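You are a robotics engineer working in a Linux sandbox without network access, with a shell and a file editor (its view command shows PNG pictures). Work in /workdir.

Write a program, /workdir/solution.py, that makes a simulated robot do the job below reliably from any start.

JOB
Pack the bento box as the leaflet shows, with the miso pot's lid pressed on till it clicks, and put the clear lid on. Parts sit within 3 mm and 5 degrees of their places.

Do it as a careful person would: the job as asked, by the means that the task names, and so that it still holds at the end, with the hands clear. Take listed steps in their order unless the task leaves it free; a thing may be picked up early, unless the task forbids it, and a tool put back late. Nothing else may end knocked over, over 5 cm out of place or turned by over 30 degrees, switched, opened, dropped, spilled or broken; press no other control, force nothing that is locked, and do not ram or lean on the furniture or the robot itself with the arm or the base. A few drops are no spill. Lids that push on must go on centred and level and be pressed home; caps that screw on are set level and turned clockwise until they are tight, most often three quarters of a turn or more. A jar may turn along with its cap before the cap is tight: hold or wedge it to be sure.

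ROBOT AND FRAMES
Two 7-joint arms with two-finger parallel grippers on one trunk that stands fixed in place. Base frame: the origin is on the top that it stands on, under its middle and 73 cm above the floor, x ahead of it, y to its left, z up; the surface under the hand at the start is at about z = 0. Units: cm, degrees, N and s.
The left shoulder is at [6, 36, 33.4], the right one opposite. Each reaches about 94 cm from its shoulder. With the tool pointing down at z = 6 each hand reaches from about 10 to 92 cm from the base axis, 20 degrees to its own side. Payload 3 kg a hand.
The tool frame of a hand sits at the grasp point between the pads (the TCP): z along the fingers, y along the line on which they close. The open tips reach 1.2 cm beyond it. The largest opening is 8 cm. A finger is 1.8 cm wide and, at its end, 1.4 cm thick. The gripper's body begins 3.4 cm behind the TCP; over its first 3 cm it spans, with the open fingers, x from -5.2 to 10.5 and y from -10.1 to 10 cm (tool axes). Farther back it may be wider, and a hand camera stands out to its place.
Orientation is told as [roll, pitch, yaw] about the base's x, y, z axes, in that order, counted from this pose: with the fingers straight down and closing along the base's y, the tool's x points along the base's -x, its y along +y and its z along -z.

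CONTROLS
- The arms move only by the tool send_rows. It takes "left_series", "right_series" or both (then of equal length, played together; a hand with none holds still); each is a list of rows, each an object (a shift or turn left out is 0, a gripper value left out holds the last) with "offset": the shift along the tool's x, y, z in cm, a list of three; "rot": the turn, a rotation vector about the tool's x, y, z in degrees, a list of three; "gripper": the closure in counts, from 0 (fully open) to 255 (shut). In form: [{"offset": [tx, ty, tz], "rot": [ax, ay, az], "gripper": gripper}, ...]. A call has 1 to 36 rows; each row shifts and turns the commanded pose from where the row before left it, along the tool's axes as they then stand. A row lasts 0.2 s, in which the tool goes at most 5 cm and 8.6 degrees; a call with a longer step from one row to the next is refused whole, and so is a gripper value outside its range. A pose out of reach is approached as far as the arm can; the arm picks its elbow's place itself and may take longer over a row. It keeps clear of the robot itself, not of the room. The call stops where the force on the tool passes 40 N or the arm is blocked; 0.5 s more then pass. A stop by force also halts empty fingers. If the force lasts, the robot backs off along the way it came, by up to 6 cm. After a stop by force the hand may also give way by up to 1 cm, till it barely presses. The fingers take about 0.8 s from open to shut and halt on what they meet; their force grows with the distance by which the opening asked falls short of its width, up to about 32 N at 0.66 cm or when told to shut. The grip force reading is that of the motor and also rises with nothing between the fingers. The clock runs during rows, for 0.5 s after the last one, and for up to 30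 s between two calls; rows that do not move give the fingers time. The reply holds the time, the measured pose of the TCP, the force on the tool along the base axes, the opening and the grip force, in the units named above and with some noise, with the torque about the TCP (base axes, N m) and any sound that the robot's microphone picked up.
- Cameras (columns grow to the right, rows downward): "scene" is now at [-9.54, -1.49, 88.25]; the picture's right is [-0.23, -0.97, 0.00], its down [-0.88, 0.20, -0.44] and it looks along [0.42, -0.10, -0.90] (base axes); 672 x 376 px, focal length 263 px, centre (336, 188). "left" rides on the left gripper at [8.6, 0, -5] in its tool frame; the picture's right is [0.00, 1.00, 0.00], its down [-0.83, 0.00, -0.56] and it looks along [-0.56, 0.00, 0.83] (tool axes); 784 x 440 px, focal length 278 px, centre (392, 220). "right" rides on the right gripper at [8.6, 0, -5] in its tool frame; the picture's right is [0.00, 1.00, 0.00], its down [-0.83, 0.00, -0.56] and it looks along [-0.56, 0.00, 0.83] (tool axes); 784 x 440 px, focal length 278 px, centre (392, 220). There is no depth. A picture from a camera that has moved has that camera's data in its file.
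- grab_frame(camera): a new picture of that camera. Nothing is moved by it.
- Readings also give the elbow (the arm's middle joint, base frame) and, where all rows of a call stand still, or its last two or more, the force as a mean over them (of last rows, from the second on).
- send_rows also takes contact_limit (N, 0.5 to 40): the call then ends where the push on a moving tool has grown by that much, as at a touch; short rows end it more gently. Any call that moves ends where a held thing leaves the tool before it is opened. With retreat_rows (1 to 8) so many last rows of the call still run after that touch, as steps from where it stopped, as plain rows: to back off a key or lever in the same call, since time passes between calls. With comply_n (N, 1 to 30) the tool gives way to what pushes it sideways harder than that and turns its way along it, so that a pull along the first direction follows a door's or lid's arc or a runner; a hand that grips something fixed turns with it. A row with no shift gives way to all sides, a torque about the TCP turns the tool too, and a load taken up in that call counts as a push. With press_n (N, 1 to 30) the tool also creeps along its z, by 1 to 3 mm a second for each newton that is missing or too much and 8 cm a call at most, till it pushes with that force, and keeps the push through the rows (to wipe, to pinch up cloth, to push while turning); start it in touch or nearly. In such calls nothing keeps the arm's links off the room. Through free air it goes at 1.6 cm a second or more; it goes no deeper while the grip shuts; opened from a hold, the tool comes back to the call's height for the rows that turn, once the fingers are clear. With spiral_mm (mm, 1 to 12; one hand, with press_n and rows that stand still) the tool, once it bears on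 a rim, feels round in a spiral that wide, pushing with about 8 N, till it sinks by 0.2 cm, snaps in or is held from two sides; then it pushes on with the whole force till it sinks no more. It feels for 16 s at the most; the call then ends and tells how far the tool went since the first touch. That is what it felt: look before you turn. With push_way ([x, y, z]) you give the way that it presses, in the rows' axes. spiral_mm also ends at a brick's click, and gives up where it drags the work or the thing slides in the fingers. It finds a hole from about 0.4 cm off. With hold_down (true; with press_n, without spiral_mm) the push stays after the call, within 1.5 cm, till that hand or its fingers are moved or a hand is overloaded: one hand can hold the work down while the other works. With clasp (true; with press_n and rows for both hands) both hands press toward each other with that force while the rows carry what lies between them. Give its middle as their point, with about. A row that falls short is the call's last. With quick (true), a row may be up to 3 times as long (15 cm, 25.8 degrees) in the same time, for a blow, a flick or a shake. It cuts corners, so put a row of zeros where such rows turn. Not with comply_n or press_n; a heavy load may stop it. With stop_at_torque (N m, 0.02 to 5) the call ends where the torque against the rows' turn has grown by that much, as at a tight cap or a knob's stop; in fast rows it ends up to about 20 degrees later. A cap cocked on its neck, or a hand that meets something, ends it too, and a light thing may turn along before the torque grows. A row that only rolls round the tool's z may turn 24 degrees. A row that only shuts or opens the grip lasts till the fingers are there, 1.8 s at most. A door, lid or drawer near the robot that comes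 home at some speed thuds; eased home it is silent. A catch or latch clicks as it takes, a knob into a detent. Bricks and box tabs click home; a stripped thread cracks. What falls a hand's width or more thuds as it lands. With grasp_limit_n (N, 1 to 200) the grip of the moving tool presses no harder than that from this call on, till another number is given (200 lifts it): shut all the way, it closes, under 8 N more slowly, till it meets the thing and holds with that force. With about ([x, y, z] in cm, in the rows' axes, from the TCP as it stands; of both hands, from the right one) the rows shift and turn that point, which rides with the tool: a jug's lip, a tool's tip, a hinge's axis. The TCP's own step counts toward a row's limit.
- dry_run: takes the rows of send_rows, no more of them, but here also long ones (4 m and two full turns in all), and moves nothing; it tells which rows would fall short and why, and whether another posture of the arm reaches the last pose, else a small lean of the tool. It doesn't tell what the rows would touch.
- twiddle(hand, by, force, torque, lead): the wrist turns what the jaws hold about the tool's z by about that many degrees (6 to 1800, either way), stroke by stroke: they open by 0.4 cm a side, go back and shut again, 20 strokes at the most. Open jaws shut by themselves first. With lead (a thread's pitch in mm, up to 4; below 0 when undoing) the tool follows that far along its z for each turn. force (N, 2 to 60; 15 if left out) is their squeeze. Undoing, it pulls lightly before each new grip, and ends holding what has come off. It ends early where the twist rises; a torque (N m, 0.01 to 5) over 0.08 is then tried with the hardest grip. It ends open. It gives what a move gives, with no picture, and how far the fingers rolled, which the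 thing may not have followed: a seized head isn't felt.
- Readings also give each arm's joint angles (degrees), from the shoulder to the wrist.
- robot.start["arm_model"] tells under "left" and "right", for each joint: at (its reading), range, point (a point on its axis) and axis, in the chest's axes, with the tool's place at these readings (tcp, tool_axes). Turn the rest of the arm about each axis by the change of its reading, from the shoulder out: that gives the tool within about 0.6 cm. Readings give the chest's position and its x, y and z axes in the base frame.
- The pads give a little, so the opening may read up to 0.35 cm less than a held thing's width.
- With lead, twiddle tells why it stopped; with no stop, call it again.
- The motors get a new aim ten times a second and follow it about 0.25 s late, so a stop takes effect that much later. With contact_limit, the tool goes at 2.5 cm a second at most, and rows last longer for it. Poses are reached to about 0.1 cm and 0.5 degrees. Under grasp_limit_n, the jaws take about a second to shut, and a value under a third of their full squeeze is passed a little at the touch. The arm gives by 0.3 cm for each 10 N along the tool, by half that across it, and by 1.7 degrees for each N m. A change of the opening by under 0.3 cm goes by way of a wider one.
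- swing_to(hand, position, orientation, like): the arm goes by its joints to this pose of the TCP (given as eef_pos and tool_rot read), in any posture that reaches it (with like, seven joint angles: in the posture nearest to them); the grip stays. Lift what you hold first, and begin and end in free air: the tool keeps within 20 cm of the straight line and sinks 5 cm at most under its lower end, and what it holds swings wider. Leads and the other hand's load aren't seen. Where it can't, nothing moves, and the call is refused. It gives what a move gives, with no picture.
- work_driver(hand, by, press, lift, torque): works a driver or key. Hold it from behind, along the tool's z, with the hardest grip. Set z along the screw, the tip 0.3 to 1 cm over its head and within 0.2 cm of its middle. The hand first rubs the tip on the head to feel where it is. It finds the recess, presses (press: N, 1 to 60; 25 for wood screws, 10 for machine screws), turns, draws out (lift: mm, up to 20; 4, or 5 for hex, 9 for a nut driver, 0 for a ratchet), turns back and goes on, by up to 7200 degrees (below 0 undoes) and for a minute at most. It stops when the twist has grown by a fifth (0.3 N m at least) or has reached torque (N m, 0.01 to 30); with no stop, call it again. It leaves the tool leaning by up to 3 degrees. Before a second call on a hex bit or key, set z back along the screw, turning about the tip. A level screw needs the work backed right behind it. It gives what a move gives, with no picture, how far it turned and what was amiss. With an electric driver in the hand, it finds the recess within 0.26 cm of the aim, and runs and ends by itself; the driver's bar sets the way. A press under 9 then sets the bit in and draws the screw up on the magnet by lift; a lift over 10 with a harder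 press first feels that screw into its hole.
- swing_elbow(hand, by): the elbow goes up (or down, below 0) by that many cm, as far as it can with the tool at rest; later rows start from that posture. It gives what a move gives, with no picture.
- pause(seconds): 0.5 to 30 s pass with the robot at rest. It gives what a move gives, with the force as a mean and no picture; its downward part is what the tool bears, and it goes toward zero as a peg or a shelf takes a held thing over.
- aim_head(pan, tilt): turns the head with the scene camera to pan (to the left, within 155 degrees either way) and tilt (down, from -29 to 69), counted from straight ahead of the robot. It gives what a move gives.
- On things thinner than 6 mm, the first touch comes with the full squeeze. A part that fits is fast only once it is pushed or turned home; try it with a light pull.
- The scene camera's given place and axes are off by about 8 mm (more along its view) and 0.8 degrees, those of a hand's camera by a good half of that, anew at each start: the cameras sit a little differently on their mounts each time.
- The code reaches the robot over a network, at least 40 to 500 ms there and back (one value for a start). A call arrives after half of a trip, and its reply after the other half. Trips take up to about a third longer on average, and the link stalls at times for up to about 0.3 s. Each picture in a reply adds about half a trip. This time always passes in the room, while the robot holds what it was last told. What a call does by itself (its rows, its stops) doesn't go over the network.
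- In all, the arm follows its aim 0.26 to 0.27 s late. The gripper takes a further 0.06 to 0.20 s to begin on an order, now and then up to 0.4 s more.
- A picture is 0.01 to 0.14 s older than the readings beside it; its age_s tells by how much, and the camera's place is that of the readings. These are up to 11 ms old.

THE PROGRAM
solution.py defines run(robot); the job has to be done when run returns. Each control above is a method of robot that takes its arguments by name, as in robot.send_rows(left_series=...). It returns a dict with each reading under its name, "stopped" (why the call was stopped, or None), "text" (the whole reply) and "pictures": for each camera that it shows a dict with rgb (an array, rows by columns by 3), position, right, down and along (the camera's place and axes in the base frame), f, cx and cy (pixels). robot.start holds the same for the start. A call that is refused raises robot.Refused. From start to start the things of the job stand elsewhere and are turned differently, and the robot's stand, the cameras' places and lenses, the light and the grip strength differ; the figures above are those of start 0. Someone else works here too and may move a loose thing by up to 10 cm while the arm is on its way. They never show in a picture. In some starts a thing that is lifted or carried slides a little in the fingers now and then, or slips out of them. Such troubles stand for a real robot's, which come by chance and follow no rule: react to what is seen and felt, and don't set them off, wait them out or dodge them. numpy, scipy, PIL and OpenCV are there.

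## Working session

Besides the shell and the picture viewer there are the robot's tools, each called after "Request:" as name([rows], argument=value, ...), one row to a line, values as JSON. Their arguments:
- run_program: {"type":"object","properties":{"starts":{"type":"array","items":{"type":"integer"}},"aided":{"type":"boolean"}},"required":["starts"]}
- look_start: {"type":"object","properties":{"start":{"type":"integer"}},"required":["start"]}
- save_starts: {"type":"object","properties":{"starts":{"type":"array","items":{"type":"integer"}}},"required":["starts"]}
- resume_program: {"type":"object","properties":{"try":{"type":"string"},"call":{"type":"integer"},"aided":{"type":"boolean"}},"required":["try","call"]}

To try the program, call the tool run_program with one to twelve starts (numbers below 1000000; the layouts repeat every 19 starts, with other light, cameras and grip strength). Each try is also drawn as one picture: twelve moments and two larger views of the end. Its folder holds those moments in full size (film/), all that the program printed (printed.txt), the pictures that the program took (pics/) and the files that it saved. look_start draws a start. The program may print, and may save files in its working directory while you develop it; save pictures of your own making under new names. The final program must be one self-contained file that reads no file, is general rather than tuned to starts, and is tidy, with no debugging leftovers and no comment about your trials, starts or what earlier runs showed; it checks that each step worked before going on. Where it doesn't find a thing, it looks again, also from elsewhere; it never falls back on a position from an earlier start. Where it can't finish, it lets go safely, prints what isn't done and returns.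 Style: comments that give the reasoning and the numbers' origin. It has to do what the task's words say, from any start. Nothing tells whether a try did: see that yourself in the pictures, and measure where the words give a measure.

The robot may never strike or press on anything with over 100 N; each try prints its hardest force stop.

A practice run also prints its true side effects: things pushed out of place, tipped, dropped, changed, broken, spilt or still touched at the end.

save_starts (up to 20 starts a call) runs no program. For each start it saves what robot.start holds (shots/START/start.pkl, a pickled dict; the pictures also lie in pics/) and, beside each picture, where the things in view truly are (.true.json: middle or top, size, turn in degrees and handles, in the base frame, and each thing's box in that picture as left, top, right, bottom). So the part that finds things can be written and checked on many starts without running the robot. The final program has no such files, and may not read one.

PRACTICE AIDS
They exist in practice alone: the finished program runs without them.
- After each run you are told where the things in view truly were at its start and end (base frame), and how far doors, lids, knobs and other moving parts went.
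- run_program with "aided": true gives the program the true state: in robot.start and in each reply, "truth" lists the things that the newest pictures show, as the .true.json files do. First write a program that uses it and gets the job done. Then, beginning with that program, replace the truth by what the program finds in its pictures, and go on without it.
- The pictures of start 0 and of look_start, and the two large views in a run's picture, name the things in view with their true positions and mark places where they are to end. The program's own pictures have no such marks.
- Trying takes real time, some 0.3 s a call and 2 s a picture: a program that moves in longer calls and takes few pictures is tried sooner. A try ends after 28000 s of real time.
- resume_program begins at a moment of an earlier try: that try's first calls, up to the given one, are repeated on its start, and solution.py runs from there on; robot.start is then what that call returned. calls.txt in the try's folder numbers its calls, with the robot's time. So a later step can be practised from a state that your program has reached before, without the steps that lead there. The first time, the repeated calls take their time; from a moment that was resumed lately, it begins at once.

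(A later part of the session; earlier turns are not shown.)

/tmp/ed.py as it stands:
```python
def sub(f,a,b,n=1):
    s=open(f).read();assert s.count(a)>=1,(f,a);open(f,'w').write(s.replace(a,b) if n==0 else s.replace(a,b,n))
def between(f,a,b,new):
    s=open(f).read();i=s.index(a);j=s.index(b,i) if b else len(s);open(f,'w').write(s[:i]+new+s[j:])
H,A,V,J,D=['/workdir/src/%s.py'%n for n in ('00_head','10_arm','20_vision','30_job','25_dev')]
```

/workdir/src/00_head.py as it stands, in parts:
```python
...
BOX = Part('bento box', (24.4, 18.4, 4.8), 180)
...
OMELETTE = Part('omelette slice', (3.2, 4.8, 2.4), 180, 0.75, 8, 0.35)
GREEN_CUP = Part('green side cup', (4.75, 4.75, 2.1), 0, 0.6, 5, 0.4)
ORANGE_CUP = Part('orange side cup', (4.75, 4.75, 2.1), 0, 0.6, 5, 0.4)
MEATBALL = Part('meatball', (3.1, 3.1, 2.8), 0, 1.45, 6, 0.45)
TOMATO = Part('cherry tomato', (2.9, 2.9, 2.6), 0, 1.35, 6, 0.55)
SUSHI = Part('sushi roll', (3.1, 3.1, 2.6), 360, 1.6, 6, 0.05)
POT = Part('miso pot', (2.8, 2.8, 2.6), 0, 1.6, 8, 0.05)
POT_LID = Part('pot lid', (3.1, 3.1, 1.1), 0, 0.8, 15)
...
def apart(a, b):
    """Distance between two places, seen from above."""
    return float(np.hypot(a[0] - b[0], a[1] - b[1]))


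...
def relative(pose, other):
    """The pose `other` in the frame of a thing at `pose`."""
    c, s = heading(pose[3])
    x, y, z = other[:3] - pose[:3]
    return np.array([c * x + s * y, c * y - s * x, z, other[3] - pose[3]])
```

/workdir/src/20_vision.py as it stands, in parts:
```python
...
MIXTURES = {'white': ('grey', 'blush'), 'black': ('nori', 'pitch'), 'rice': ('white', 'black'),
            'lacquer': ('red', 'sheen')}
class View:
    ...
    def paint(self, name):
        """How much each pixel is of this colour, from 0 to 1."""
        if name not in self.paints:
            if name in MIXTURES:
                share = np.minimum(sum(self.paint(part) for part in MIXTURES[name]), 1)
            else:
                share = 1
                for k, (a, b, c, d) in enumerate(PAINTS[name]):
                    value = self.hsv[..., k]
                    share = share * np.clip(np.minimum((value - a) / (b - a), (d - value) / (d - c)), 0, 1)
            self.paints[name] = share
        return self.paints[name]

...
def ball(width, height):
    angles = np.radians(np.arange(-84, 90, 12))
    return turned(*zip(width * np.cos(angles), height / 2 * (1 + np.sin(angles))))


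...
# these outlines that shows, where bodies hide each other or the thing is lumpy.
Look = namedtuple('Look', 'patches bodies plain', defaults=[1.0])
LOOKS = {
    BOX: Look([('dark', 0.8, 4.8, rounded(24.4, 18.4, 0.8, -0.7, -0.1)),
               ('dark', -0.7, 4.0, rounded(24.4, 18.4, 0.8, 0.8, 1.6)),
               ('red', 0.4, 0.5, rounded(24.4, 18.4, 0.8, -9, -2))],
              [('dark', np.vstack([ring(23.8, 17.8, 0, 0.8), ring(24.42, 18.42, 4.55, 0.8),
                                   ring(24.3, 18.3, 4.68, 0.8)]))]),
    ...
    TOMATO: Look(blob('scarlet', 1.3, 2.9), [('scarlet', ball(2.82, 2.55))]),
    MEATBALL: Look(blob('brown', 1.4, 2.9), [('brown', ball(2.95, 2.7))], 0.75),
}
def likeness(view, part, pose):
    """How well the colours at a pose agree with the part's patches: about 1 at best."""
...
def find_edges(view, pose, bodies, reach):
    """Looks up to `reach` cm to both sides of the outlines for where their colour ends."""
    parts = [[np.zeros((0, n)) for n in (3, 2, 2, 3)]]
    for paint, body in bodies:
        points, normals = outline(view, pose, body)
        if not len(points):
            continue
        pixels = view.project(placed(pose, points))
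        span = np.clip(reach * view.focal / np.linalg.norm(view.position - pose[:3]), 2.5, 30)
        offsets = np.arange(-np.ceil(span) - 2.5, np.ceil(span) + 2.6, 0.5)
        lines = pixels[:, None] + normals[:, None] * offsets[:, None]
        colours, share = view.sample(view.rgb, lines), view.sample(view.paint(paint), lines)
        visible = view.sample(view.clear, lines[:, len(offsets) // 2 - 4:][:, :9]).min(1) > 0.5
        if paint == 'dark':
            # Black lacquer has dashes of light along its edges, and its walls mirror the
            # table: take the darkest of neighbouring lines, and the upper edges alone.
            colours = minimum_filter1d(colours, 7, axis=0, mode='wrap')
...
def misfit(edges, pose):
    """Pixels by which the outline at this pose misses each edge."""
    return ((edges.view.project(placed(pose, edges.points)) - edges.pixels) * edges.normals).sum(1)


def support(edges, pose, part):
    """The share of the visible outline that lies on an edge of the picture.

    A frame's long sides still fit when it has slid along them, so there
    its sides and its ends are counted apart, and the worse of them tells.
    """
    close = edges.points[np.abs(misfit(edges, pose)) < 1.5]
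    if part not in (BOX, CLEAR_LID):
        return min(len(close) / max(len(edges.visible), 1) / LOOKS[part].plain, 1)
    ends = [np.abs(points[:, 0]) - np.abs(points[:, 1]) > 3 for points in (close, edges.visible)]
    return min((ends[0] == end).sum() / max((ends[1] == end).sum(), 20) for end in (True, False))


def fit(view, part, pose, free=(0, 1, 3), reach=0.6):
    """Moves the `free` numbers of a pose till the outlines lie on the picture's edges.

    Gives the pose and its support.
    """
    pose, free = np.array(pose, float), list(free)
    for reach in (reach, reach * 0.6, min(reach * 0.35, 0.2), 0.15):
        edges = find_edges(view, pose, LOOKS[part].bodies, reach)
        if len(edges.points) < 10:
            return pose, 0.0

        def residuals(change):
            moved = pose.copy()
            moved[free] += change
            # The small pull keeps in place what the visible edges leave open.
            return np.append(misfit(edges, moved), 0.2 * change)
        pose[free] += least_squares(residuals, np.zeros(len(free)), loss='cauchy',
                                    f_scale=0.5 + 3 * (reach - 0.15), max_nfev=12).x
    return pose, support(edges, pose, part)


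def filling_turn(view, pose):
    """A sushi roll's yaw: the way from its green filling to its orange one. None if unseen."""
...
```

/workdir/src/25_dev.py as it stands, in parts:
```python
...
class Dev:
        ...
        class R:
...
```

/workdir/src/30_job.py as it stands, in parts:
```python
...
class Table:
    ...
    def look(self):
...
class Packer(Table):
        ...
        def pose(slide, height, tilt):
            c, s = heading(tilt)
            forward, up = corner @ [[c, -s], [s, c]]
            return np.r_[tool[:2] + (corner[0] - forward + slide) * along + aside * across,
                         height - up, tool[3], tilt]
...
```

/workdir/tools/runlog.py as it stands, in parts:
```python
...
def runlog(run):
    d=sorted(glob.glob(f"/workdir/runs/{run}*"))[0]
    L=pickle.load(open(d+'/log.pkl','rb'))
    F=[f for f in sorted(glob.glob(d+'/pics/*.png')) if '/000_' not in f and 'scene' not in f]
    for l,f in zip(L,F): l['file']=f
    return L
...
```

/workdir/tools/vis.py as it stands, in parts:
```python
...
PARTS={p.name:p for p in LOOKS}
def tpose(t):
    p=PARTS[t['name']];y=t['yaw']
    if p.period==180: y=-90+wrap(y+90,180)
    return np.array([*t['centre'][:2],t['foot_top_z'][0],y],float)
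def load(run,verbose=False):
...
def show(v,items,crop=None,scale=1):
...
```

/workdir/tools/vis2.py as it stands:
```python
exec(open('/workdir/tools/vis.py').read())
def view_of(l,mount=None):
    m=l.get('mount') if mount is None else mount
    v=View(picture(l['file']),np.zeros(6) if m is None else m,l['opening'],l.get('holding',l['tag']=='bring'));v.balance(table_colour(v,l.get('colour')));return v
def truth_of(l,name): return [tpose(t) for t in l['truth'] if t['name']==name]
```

```bash
cd /workdir; cat > /tmp/a.py <<'E'
exec(open('/workdir/tools/vis2.py').read())
L=runlog('020_start4')
for k in range(20,34):
    l=L[k];print(k,l['tag'],truth_of(l,'bento box'),truth_of(l,'orange side cup'),l['at'],l['opening'])
E
python3 /tmp/a.py; sed -n 119,131p runs/020_start4/calls.txt | cut -c1-200
```

```text
20 where [array([ 31.3,  -4.3,   0. , -93. ])] [array([ 48.4,  -1.1,   0. , -88. ])] [27.26  9.71  9.95 90.8  23.8 ] 8.02
21 locate_box [array([ 31.3,  -4.3,   0. , -93. ])] [array([ 48.4,  -1.1,   0. , -88. ])] [31.24  0.23 16.93 90.8  33.7 ] 8.02
22 sight [array([ 31.3,  -4.3,   0. , -93. ])] [array([ 48.4,  -1.1,   0. , -88. ])] [48.7  -1.18  7.18 -0.1  -0.3 ] 6.19
23 carry [array([ 31.3,  -4.3,   0. , -93. ])] [array([ 35.3, -13.4,   6.1,  -1. ])] [ 35.25 -13.36   8.92  87.    -0.2 ] 4.74
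24 locate_box [array([ 31.3,  -4.3,   0. , -93. ])] [array([31. , -8.3, 23.1, -1. ])] [31.01 -8.25 25.85 86.9  -0.2 ] 4.74
25 where [array([ 31.6,  -4.4,   0. , -92. ])] [array([ 35.3, -13.2,   0.5,   0. ])] [35.67 -7.45  9.87 86.5  23.9 ] 8.0
26 where [array([ 31.6,  -4.4,   0. , -92. ])] [array([ 36.2, -13. ,   0.5,   0. ])] [35.53 -7.48  9.85 87.9  24.1 ] 8.0
27 where [array([ 31.6,  -4.4,   0. , -92. ])] [array([ 36.3, -13.4,   0.5,   0. ])] [36.42 -7.2   9.81 87.5  23.9 ] 7.97
28 where [array([ 31.6,  -4.4,   0. , -92. ])] [array([ 35.2, -13.3,   0.5,  -1. ])] [36.46 -7.64  9.82 87.9  23.9 ] 7.94
29 locate_box [array([ 31.6,  -4.4,   0. , -92. ])] [array([ 35.2, -13.3,   0.5,  -1. ])] [31.64 -0.18 16.77 87.9  34.  ] 7.94
30 sight [array([ 31.6,  -4.4,   0. , -92. ])] [array([ 35.2, -13.3,   0.5,  -1. ])] [33.33 32.17  8.11 90.   -0.2 ] 4.63
31 carry [array([ 31.6,  -4.4,   0. , -92. ])] [array([ 35.2, -13.3,   0.5,  -1. ])] [ 35.92 -13.45   8.54  88.2   -0.3 ] 3.0
32 locate_box [array([ 31.6,  -4.4,   0. , -92. ])] [array([ 35.2, -13.3,   0.5,  -1. ])] [31.46 -8.38 25.98 88.   -0.1 ] 3.0
33 where [array([ 31.6,  -4.4,   0. , -92. ])] [array([ 35.5, -13.3,   0.5,  -1. ])] [36.03 -7.51  9.9  87.8  23.9 ] 7.99
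119 181.7 s grab_frame
120 183.6 s send_rows
121 183.8 s grab_frame
122 186.1 s send_rows
123 188.9 s send_rows
124 189.8 s send_rows
125 190.8 s send_rows
126 191.9 s send_rows
127 193.2 s send_rows
128 194.5 s send_rows
129 196.1 s send_rows
130 196.2 s grab_frame
131 198.3 s send_rows
```

```bash
cd /workdir; cat > /tmp/a.py <<'E'
exec(open('/workdir/tools/vis2.py').read())
for r in ('020_start4','020_start15'):
  L=runlog(r);last=None
  for k,l in enumerate(L):
    b=truth_of(l,'bento box')
    if b and (last is None or np.abs(b[0]-last).max()>.01): print(r,k,l['tag'],b[0]);last=b[0]
E
python3 /tmp/a.py; grep -E "down|BRING|pic .* where" runs/020_start4/notes.txt | cut -c1-120 | head -14;grep -E "down|BRING|pic .* where" runs/020_start15/notes.txt | cut -c1-120 | head -14
```

```text
020_start4 0 find_box [ 31.1  -4.3   0.  -93. ]
020_start4 11 where [ 31.3  -4.3   0.  -93. ]
020_start4 25 where [ 31.6  -4.4   0.  -92. ]
020_start4 55 covered [ 31.7  -4.7   0.  -92. ]
020_start15 0 find_box [ 31.4  -0.4   0.  -92. ]
020_start15 11 where [ 31.5  -0.4   0.  -92. ]
020_start15 18 where [ 31.3  -0.3   0.  -91. ]
020_start15 25 where [ 31.4  -0.4   0.  -91. ]
020_start15 47 where [ 31.3  -0.4   0.  -91. ]
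020_start15 61 covered [ 31.1  -0.4   0.  -92. ]
BRING rice roll [  35.26   16.77    0.8  -115.06] right [35.26 16.77  4.1  64.94  0.  ] 6.40 put [35.88  1.39  3.8  87.2
   down [ 0.01  0.02  0.14 -0.12  0.2 ]
   [pic 11 call 40 t 71 where]
   [pic 12 call 48 t 83 where]
   [pic 13 call 59 t 97 where]
   [pic 14 call 68 t 110 where]
BRING omelette slice [  27.8    20.24    0.8  -115.16] right [27.8  20.24  3.65 64.84  0.  ] 6.20 put [27.26  4.19  3.35
   down [ 0.04  0.02  0.43 -0.03 -0.2 ]
   [pic 18 call 91 t 138 where]
   [pic 19 call 100 t 151 where]
   [pic 20 call 109 t 165 where]
BRING orange side cup [ 48.5   -1.15   0.   -90.  ] right [48.5  -1.15  2.7   0.    0.  ] 6.15 put [ 35.36 -13.26   3.2 
   down [-0.06  0.05  0.45  0.05 -0.2 ]
   [pic 25 call 130 t 196 where]
BRING rice roll [ 42.43  19.12   0.8  -90.13] right [42.43 19.12  4.1  89.87  0.  ] 6.40 put [36.02  5.51  3.8  87.99  0
   down [ 0.02  0.    0.17 -0.09  0.  ]
   [pic 11 call 39 t 75 where]
   [pic 12 call 50 t 92 where]
   [pic 13 call 59 t 106 where]
   [pic 14 call 68 t 120 where]
BRING omelette slice [ 34.2   19.07   0.8  -88.96] right [34.2  19.07  3.65 91.04  0.  ] 6.20 put [27.16  8.15  3.35 87.
   down [-0.   -0.    0.32 -0.04 -0.1 ]
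   [pic 18 call 87 t 148 where]
   [pic 19 call 96 t 163 where]
   [pic 20 call 108 t 180 where]
BRING orange side cup [ 47.28  -2.07   0.   -90.  ] right [47.28 -2.07  2.7   0.    0.  ] 6.15 put [35.43 -9.    3.2  88
   down [-0.13  0.03  0.25  0.39  0.1 ]
   [pic 25 call 133 t 218 where]
```

```bash
cd /workdir; cat > /tmp/a.py <<'E'
exec(open('/workdir/tools/vis2.py').read())
ims=[]
for r in ('020_start4','020_start15'):
  L=runlog(r);row=[]
  for l in L[-4:]:
    print(r,l['tag'],l['at'],truth_of(l,'bento lid'),truth_of(l,'bento box'))
    row.append(show(view_of(l),[],None,1))
  ims.append(np.vstack(row))
cv2.imwrite('/workdir/view/a.png',np.hstack(ims))
E
python3 /tmp/a.py
```

```text
020_start4 cover [ 31.65  -4.6    8.57 -92.3    0.1 ] [array([ 31.6,  -4.6,   5.3, -92. ])] [array([ 31.6,  -4.4,   0. , -92. ])]
020_start4 covered [ 31.78  -4.76   6.97 -92.3   -0.3 ] [array([ 31.8,  -4.7,   3.8, -92. ])] [array([ 31.7,  -4.7,   0. , -92. ])]
020_start4 run [ 31.54  -8.97  18.78 -91.8   33.6 ] [array([ 31.8,  -4.7,   3.8, -92. ])] [array([ 31.7,  -4.7,   0. , -92. ])]
020_start4 run [ 15.4  -13.32  10.8  -92.1    0.2 ] [array([ 31.8,  -4.7,   3.8, -92. ])] [array([ 31.7,  -4.7,   0. , -92. ])]
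020_start15 cover [ 31.17  -0.72   8.55 -91.3    0.1 ] [array([ 31.2,  -0.7,   5.4, -91. ])] [array([ 31.3,  -0.4,   0. , -91. ])]
020_start15 covered [ 31.11  -0.86   7.31 -91.4   -0.3 ] [array([ 31.1,  -0.8,   3.8, -91. ])] [array([ 31.1,  -0.4,   0. , -92. ])]
020_start15 run [ 31.04  -4.84  18.47 -91.3   34.1 ] [array([ 31.1,  -0.8,   3.8, -91. ])] [array([ 31.1,  -0.4,   0. , -92. ])]
020_start15 run [ 15.09  -9.    10.61 -91.2    0.1 ] [array([ 31.1,  -0.8,   3.8, -91. ])] [array([ 31.1,  -0.4,   0. , -92. ])]
```

View /workdir/view/a.png

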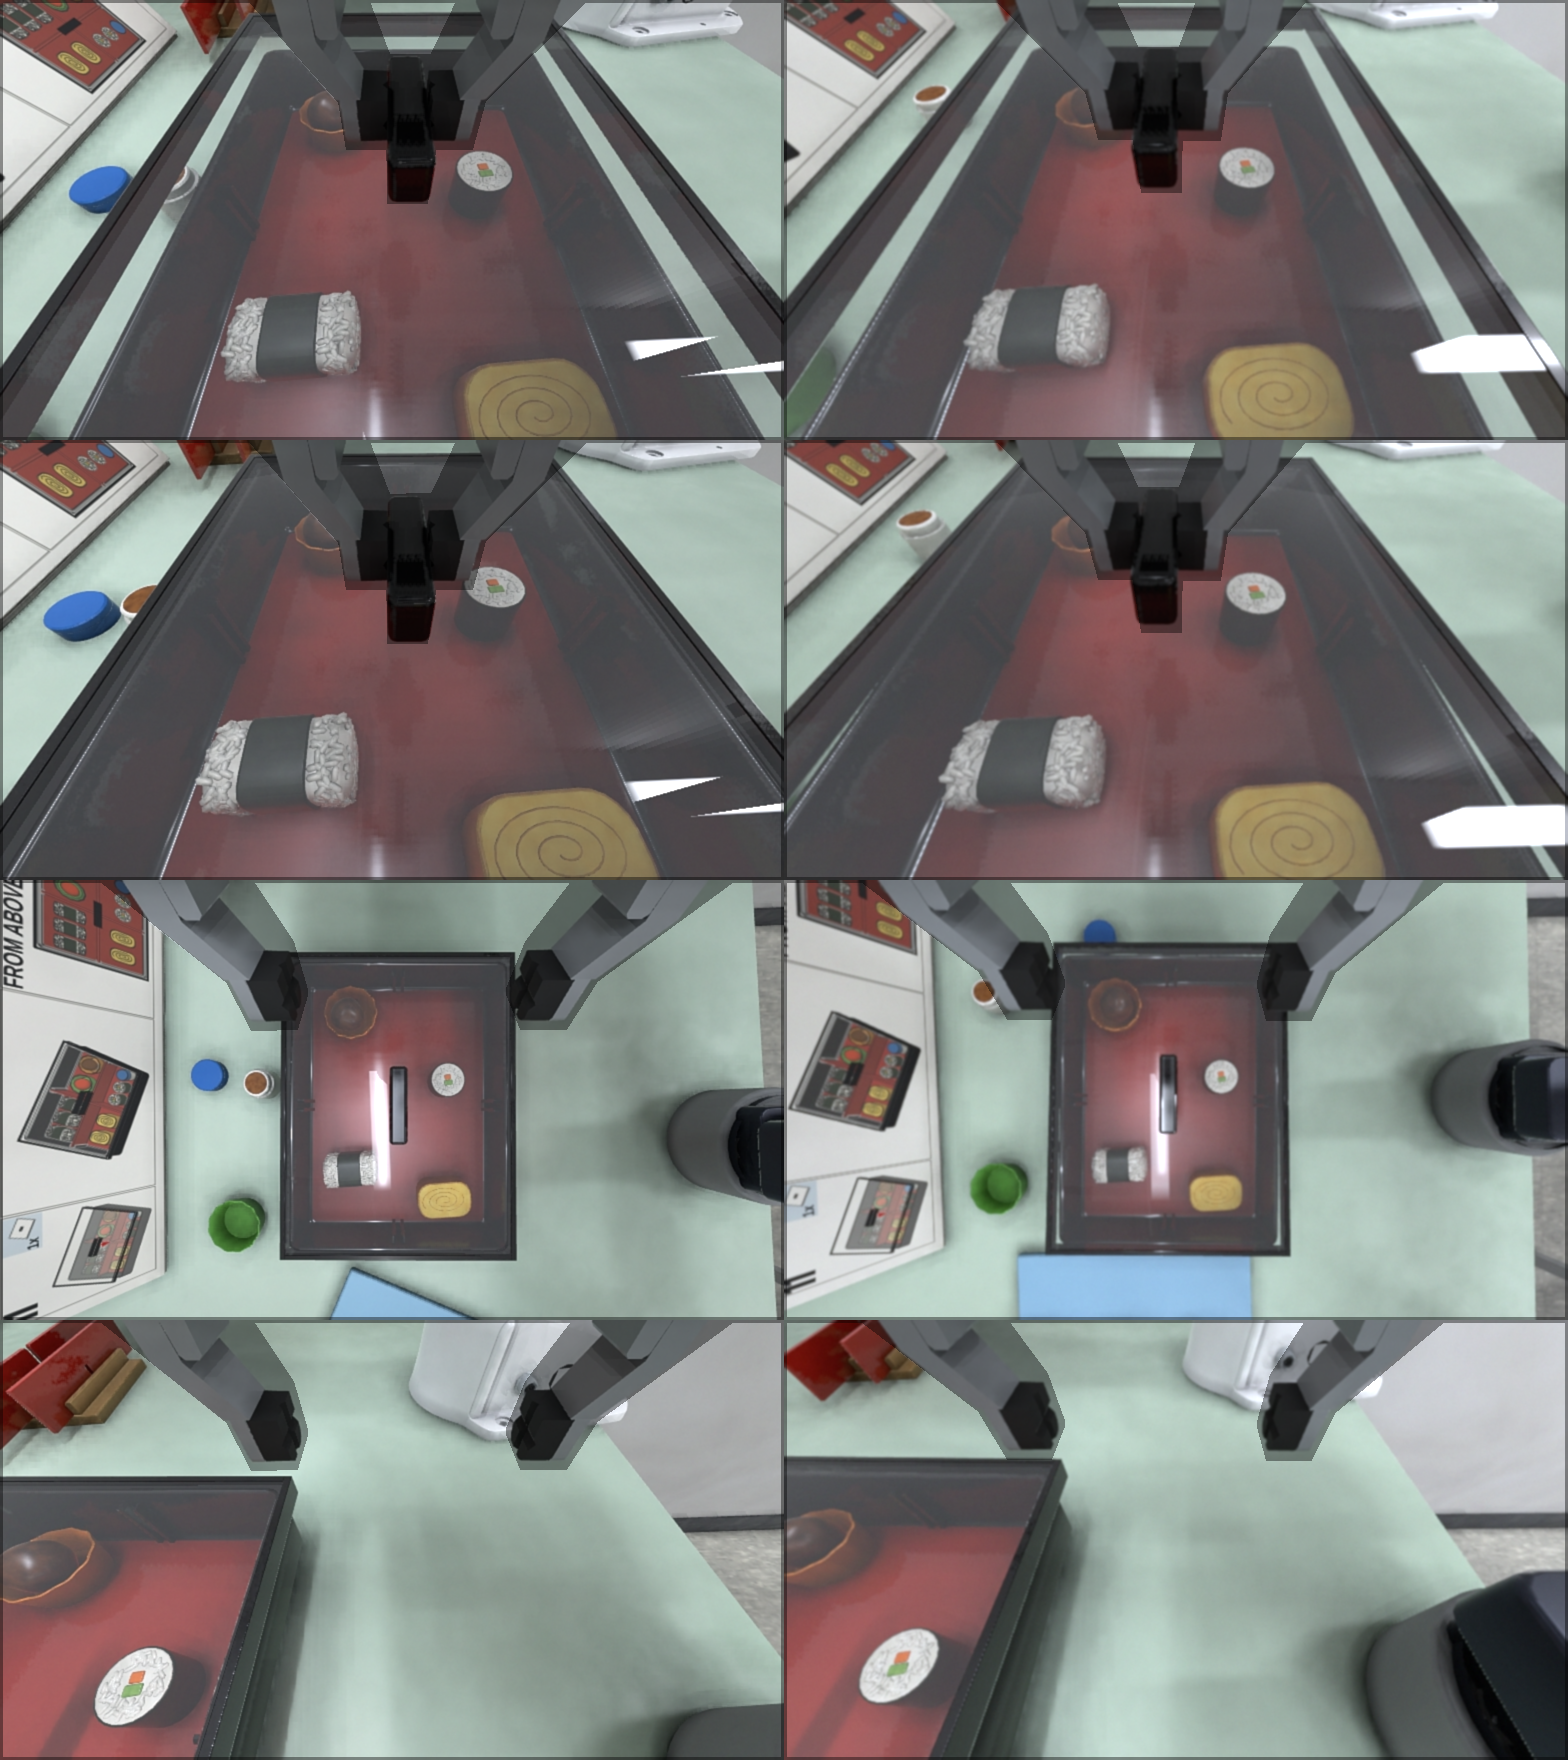

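```bash
cd /workdir; cat > /tmp/a.py <<'E'
exec(open('/workdir/tools/vis2.py').read())
ims=[]
for r in ('020_start4','020_start15','018_start1','018_start3','018_start4','015_start1'):
  L=runlog(r)
  for k,l in enumerate(L):
    t=[t for t in l['truth'] if t['name']=='meatball']
    if not t or l['holding'] or l.get('mount') is None: continue
    p=tpose(t[0]);p[2]=.9
    if p[1]>0: continue
    v=view_of(l)
    if apart(v.position,p)<2.5 and v.position[2]<24:
        print(r,k,p,t[0]['tilt']);ims.append(show(v,[],(p,170),3))
print(len(ims))
ims=ims[:12]+[ims[0]*0]*(12-len(ims))
cv2.imwrite('/workdir/view/a.png',np.vstack([np.hstack(ims[i:i+4]) for i in (0,4,8)]))
E
python3 /tmp/a.py
```

```text
020_start4 33 [  35.7  -13.1    0.9 -119. ] 10
020_start4 34 [  35.8  -13.3    0.9 -119. ] 4
020_start4 35 [  36.   -13.     0.9 -120. ] 10
020_start15 41 [ 35.9  -9.5   0.9 -83. ] 46
020_start15 42 [ 35.9  -9.7   0.9 -83. ] 45
020_start15 43 [ 36.2  -9.2   0.9 -82. ] 56
018_start1 104 [ 33.5 -12.3   0.9 -98. ] 26
018_start3 71 [ 35.3 -11.7   0.9 -58. ] 87
018_start4 52 [  35.6  -12.8    0.9 -118. ] 0Traceback (most recent call last):
  File "/tmp/a.py", line 7, in <module>
    if not t or l['holding'] or l.get('mount') is None: continue
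                ~^^^^^^^^^^^
KeyError: 'holding'
```

View /workdir/view/a.png

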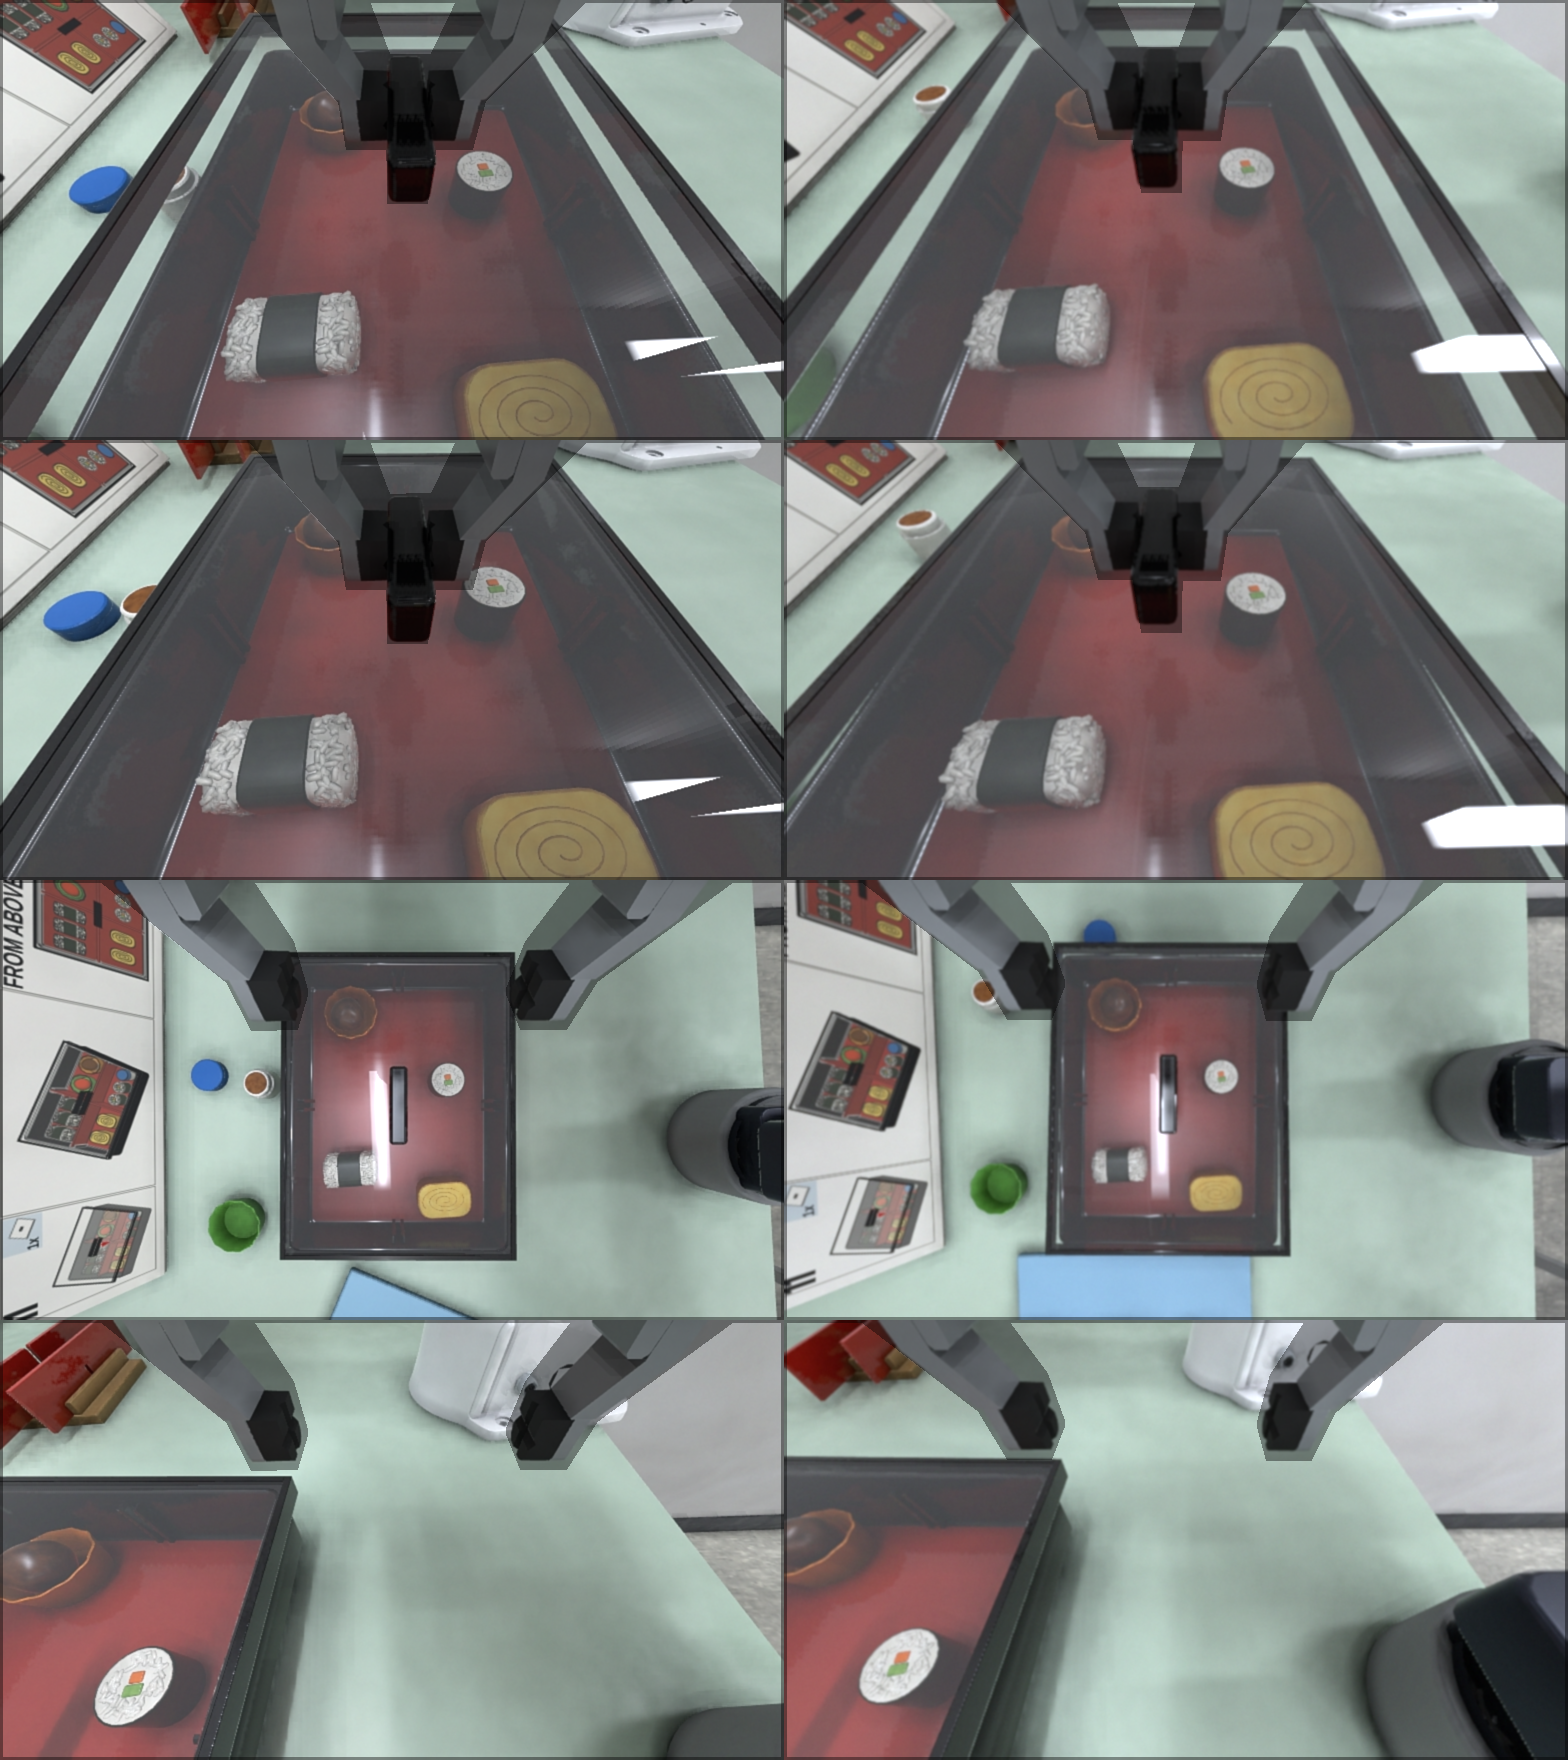

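```bash
cd /workdir; sed -i "s/,'015_start1'//" /tmp/a.py; cat >> /tmp/a.py <<'E'
L=runlog('018_start3');S=[]
for k,l in enumerate(L):
    if l['tag']=='inspect' and k>75:
        v=view_of(l)
        for p in truth_of(l,'sushi roll'):
            if apart(v.position,p)<1.5 and len(S)<3:
                q,a=fit(v,SUSHI,p,(0,1));print(k,a,likeness(v,SUSHI,q),filling_turn(v,q));S.append(show(v,[(SUSHI,q)],(p,170),3))
ims[9:]=S
cv2.imwrite('/workdir/view/a.png',np.vstack([np.hstack(ims[i:i+4]) for i in (0,4,8)]))
E
python3 /tmp/a.py | tail -4
```

```text
9
81 0.4224137931034483 0.7188187 -84.83523608988558
82 0.32558139534883723 0.59555155 -85.33048914220132
88 0.8448275862068966 1.0433073 -84.89537978962055
```

View /workdir/view/a.png

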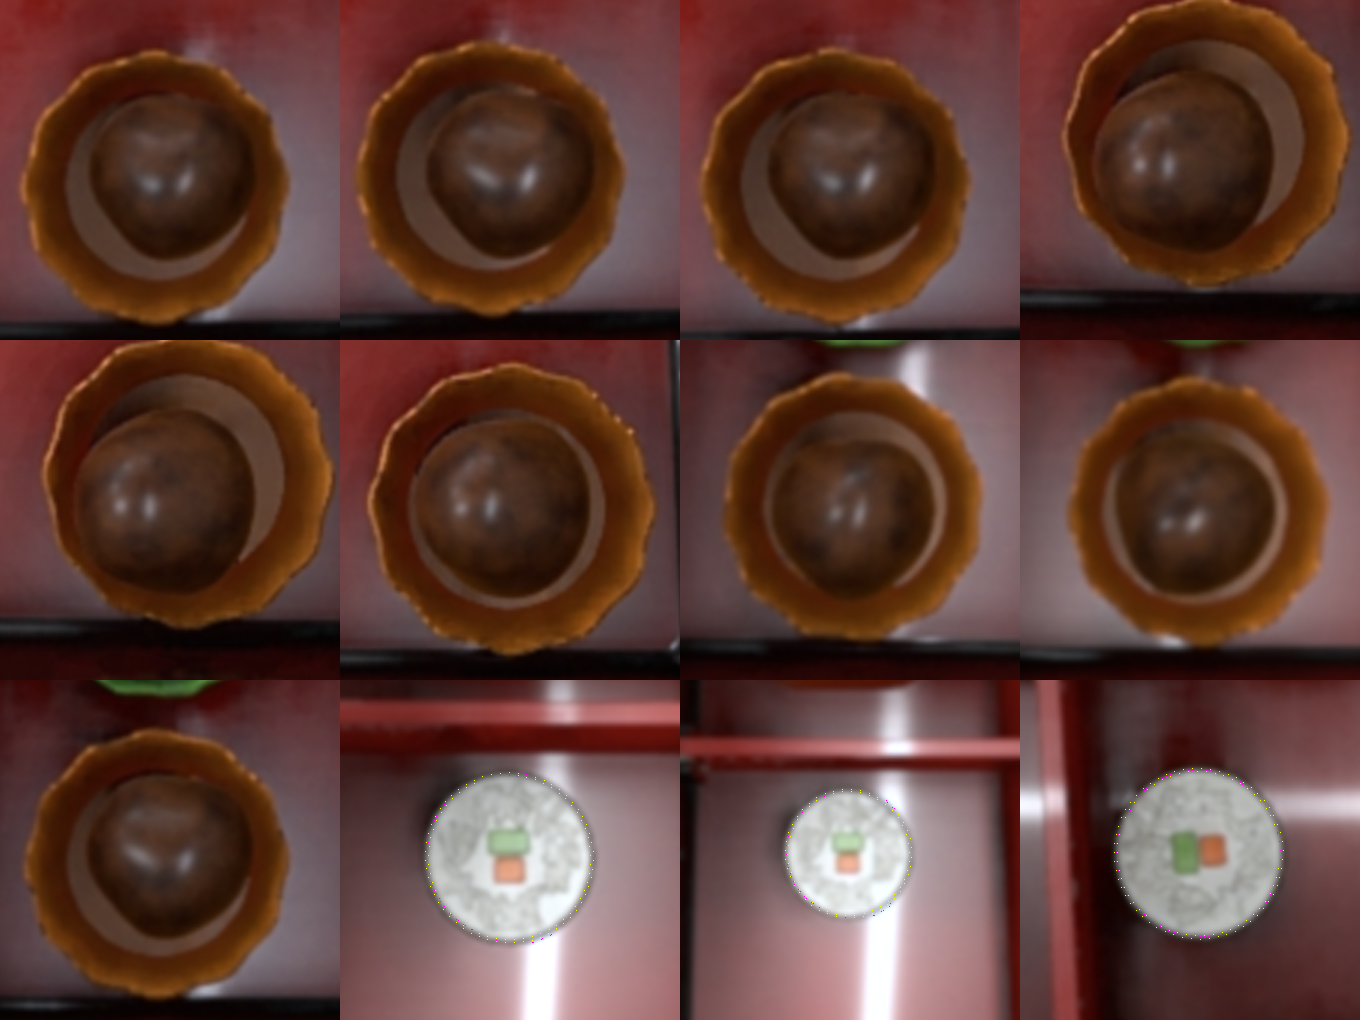

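```bash
cd /workdir; cp -r src src_v2; cat > /tmp/e.py <<'E'
exec(open('/tmp/ed.py').read())
sub(V,"""            if name in MIXTURES:
""","""            if name == 'shade':
                # Has no bounds, so that any step of a fifth in brightness makes an edge.
                share = -1.5 * np.log(self.hsv[..., 2])
            elif name in MIXTURES:
""")
sub(V,"""def support(edges, pose, part):""","""def pixels_per_cm(view, pose):
    return view.focal / np.linalg.norm(view.position - pose[:3])


def support(edges, pose, part):""")
sub(V,"np.clip(reach * view.focal / np.linalg.norm(view.position - pose[:3]), 2.5, 30)","np.clip(reach * pixels_per_cm(view, pose), 2.5, 30)")
sub(V,"""    close = edges.points[np.abs(misfit(edges, pose)) < 1.5]
""","""    slack = max(1.5, 1.5 * LOOKS[part].lumps * pixels_per_cm(edges.view, pose))
    close = edges.points[np.abs(misfit(edges, pose)) < slack]
""")
sub(V,"""    pose, free = np.array(pose, float), list(free)
    for reach in (reach, reach * 0.6, min(reach * 0.35, 0.2), 0.15):
        edges = find_edges(view, pose, LOOKS[part].bodies, reach)
""","""    pose, free, look = np.array(pose, float), list(free), LOOKS[part]
    for reach in (reach, reach * 0.6, min(reach * 0.35, 0.2), 0.15):
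        edges = find_edges(view, pose, look.bodies, max(reach, 2 * look.lumps))
""")
sub(V,"""        pose[free] += least_squares(residuals, np.zeros(len(free)), loss='cauchy',
                                    f_scale=0.5 + 3 * (reach - 0.15), max_nfev=12).x
""","""        scale = max(0.5 + 3 * (reach - 0.15), look.lumps * pixels_per_cm(view, pose))
        pose[free] += least_squares(residuals, np.zeros(len(free)), loss='cauchy',
                                    f_scale=scale, max_nfev=12).x
""")
sub(V,"namedtuple('Look', 'patches bodies plain', defaults=[1.0])","namedtuple('Look', 'patches bodies plain lumps', defaults=[1.0, 0.0])")
E
python3 /tmp/e.py
cat > tools/evalfit.py <<'E'
exec(open('/workdir/tools/vis2.py').read())
import collections,glob
def cases(name,runs,cache={}):
    out=[]
    for r in runs:
        if r not in cache: cache[r]=runlog(r)
        for k,l in enumerate(cache[r]):
            if l['holding'] or l.get('mount') is None or l['tag'] in('missed','lost'): continue
            tb=truth_of(l,'bento box')
            for t in l['truth']:
                if t['name']!=name: continue
                part=PARTS[name];p=tpose(t);p[2]=t['centre'][2]-part.size[2]/2
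                if part.period and t['tilt']>3: continue
                pos=np.array(picture_json(l['file'])['position'])
                inbox=bool(tb) and abs(relative(tb[0],p)[0])<12 and abs(relative(tb[0],p)[1])<9
                if inbox and l['tag'] in('inspect','where') and apart(pos,p)<2.5: kind='in'
                elif not inbox and l['tag']=='sight' and apart(l['at'],p)<1.5: kind='hover'
                elif not inbox and l['tag'] in('survey',) and apart(pos,p)<.7*pos[2]: kind='far'
                else: continue
                if 'v' not in l: l['v']=view_of(l)
                bias=np.zeros(4)
                if kind=='in':
                    b,q=fit(l['v'],BOX,np.array(l['box']),reach=.3)
                    if q<.3 or apart(b,tb[0])>.35: continue
                    bias[:2]=(b-tb[0])[:2]
                else:
                    if l['side'] not in cache.setdefault(r+'b',{}):
                        e=[np.array(x['box'])[:2]-truth_of(x,'bento box')[0][:2] for x in cache[r] if x['side']==l['side'] and x['tag']=='sight' and truth_of(x,'bento box')]
                        cache[r+'b'][l['side']]=np.median(e,0) if e else np.zeros(2)
                    bias[:2]=cache[r+'b'][l['side']]
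                out.append((kind,l['v'],p+bias,r,k))
    return out
def picture_json(f): return json.load(open(f.replace('.png','.json')))
def report(name,C,label=''):
    part=PARTS[name];R=collections.defaultdict(list);rng=np.random.default_rng(0)
    for kind,v,p,r,k in C:
        for _ in range(2):
            m,a=fit(v,part,p+np.r_[rng.normal(0,.15,2),0,0],(0,1,3) if part.period==180 else (0,1))
            R[kind].append([*(m-p)[[0,1,3]],a,likeness(v,part,m)])
    for kind in sorted(R):
        a=np.array(R[kind]);d=np.hypot(a[:,0],a[:,1])
        print('%-14s %-22s %-5s n%3d rms %.3f max %.2f yaw rms %.1f max %.1f | support %.2f min %.2f like %.2f min %.2f'%(name,label,kind,len(a),np.sqrt((d**2).mean()),d.max(),np.sqrt((a[:,2]**2).mean()),np.abs(a[:,2]).max(),a[:,3].mean(),a[:,3].min(),a[:,4].mean(),a[:,4].min()))
RUNS=['018_start%d'%s for s in (1,3,4,7,10,15)]+['020_start4','020_start15']
E
cat > /tmp/a.py <<'E'
exec(open('/workdir/tools/evalfit.py').read())
C=cases('meatball',RUNS);o=LOOKS[MEATBALL]
report('meatball',C,'old')
for paint in ('brown','shade'):
  for lumps in (0,.1,.16):
    for d in (2.95,3.05):
        LOOKS[MEATBALL]=o._replace(bodies=[(paint,ball(d,2.75))],lumps=lumps,plain=1);report('meatball',C,f'{paint} {lumps} {d}')
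E
time python3 /tmp/a.py
```

```text
meatball       old                    far   n 18 rms 0.106 max 0.16 yaw rms 0.0 max 0.0 | support 1.00 min 1.00 like 0.93 min 0.89
meatball       old                    hover n 14 rms 0.168 max 0.28 yaw rms 0.0 max 0.0 | support 0.72 min 0.57 like 0.89 min 0.85
meatball       old                    in    n 12 rms 0.476 max 0.77 yaw rms 0.0 max 0.0 | support 0.51 min 0.43 like 0.55 min 0.33
meatball       brown 0 2.95           far   n 18 rms 0.099 max 0.15 yaw rms 0.0 max 0.0 | support 1.00 min 0.97 like 0.92 min 0.89
meatball       brown 0 2.95           hover n 14 rms 0.156 max 0.27 yaw rms 0.0 max 0.0 | support 0.52 min 0.41 like 0.89 min 0.84
meatball       brown 0 2.95           in    n 12 rms 0.484 max 0.76 yaw rms 0.0 max 0.0 | support 0.38 min 0.30 like 0.55 min 0.33
meatball       brown 0 3.05           far   n 18 rms 0.114 max 0.18 yaw rms 0.0 max 0.0 | support 0.96 min 0.91 like 0.93 min 0.89
meatball       brown 0 3.05           hover n 14 rms 0.127 max 0.20 yaw rms 0.0 max 0.0 | support 0.52 min 0.35 like 0.88 min 0.84
meatball       brown 0 3.05           in    n 12 rms 0.475 max 0.71 yaw rms 0.0 max 0.0 | support 0.41 min 0.29 like 0.53 min 0.35
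meatball       brown 0.1 2.95         far   n 18 rms 0.100 max 0.15 yaw rms 0.0 max 0.0 | support 1.00 min 0.97 like 0.92 min 0.89
meatball       brown 0.1 2.95         hover n 14 rms 0.135 max 0.20 yaw rms 0.0 max 0.0 | support 0.75 min 0.64 like 0.89 min 0.84
meatball       brown 0.1 2.95         in    n 12 rms 0.494 max 0.78 yaw rms 0.0 max 0.0 | support 0.50 min 0.39 like 0.55 min 0.32
meatball       brown 0.1 3.05         far   n 18 rms 0.110 max 0.17 yaw rms 0.0 max 0.0 | support 0.97 min 0.93 like 0.93 min 0.89
meatball       brown 0.1 3.05         hover n 14 rms 0.125 max 0.20 yaw rms 0.0 max 0.0 | support 0.70 min 0.60 like 0.88 min 0.84
meatball       brown 0.1 3.05         in    n 12 rms 0.474 max 0.72 yaw rms 0.0 max 0.0 | support 0.57 min 0.50 like 0.53 min 0.37
meatball       brown 0.16 2.95        far   n 18 rms 0.101 max 0.15 yaw rms 0.0 max 0.0 | support 1.00 min 0.97 like 0.92 min 0.89
meatball       brown 0.16 2.95        hover n 14 rms 0.143 max 0.20 yaw rms 0.0 max 0.0 | support 0.81 min 0.69 like 0.89 min 0.84
meatball       brown 0.16 2.95        in    n 12 rms 0.501 max 0.78 yaw rms 0.0 max 0.0 | support 0.64 min 0.57 like 0.53 min 0.32
meatball       brown 0.16 3.05        far   n 18 rms 0.106 max 0.16 yaw rms 0.0 max 0.0 | support 1.00 min 1.00 like 0.92 min 0.89
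meatball       brown 0.16 3.05        hover n 14 rms 0.137 max 0.20 yaw rms 0.0 max 0.0 | support 0.78 min 0.68 like 0.88 min 0.84
meatball       brown 0.16 3.05        in    n 12 rms 0.458 max 0.72 yaw rms 0.0 max 0.0 | support 0.77 min 0.64 like 0.52 min 0.37
meatball       shade 0 2.95           far   n 18 rms 0.096 max 0.15 yaw rms 0.0 max 0.0 | support 1.00 min 1.00 like 0.92 min 0.89
meatball       shade 0 2.95           hover n 14 rms 0.117 max 0.17 yaw rms 0.0 max 0.0 | support 0.73 min 0.64 like 0.88 min 0.83
meatball       shade 0 2.95           in    n 12 rms 0.094 max 0.12 yaw rms 0.0 max 0.0 | support 0.57 min 0.55 like 0.62 min 0.54
meatball       shade 0 3.05           far   n 18 rms 0.112 max 0.18 yaw rms 0.0 max 0.0 | support 0.96 min 0.91 like 0.93 min 0.89
meatball       shade 0 3.05           hover n 14 rms 0.093 max 0.17 yaw rms 0.0 max 0.0 | support 0.78 min 0.72 like 0.88 min 0.84
meatball       shade 0 3.05           in    n 12 rms 0.098 max 0.16 yaw rms 0.0 max 0.0 | support 0.60 min 0.51 like 0.64 min 0.59
meatball       shade 0.1 2.95         far   n 18 rms 0.098 max 0.15 yaw rms 0.0 max 0.0 | support 1.00 min 1.00 like 0.92 min 0.89
meatball       shade 0.1 2.95         hover n 14 rms 0.109 max 0.17 yaw rms 0.0 max 0.0 | support 1.00 min 0.97 like 0.88 min 0.83
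meatball       shade 0.1 2.95         in    n 12 rms 0.086 max 0.12 yaw rms 0.0 max 0.0 | support 0.70 min 0.64 like 0.61 min 0.55
meatball       shade 0.1 3.05         far   n 18 rms 0.109 max 0.16 yaw rms 0.0 max 0.0 | support 0.97 min 0.91 like 0.92 min 0.89
meatball       shade 0.1 3.05         hover n 14 rms 0.103 max 0.17 yaw rms 0.0 max 0.0 | support 1.00 min 0.98 like 0.88 min 0.84
meatball       shade 0.1 3.05         in    n 12 rms 0.088 max 0.13 yaw rms 0.0 max 0.0 | support 0.70 min 0.67 like 0.64 min 0.58
meatball       shade 0.16 2.95        far   n 18 rms 0.099 max 0.15 yaw rms 0.0 max 0.0 | support 1.00 min 1.00 like 0.92 min 0.89
meatball       shade 0.16 2.95        hover n 14 rms 0.108 max 0.17 yaw rms 0.0 max 0.0 | support 1.00 min 0.98 like 0.88 min 0.84
meatball       shade 0.16 2.95        in    n 12 rms 0.080 max 0.10 yaw rms 0.0 max 0.0 | support 0.72 min 0.68 like 0.62 min 0.55
meatball       shade 0.16 3.05        far   n 18 rms 0.105 max 0.16 yaw rms 0.0 max 0.0 | support 1.00 min 1.00 like 0.92 min 0.89
meatball       shade 0.16 3.05        hover n 14 rms 0.105 max 0.17 yaw rms 0.0 max 0.0 | support 1.00 min 1.00 like 0.88 min 0.84
meatball       shade 0.16 3.05        in    n 12 rms 0.099 max 0.14 yaw rms 0.0 max 0.0 | support 0.67 min 0.60 like 0.64 min 0.57
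real	0m7.311s
user	0m6.520s
sys	0m0.481s
```

```bash
cd /workdir; python3 - <<'E'
exec(open('/tmp/ed.py').read())
sub(V,"[('brown', ball(2.95, 2.7))], 0.75),","[('shade', ball(3.0, 2.75))], 0.85, 0.13),")
E
cat > /tmp/a.py <<'E'
exec(open('/workdir/tools/evalfit.py').read())
for n in ('orange side cup','green side cup','rice roll','omelette slice','sushi roll','cherry tomato','miso pot'):
  C=cases(n,RUNS);P=PARTS[n];o=LOOKS[P]
  C=[c for c in C if c[0]!='far']
  for lumps in (0,.08,.13)[:3 if n[0] in 'ogr' else 1]:
        LOOKS[P]=o._replace(lumps=lumps);report(n,C,f'{lumps}')
E
time python3 /tmp/a.py
```

```text
bash:  4417 Killed                     python3 /tmp/a.py

real	1m4.444s
user	0m20.298s
sys	0m16.908s
```

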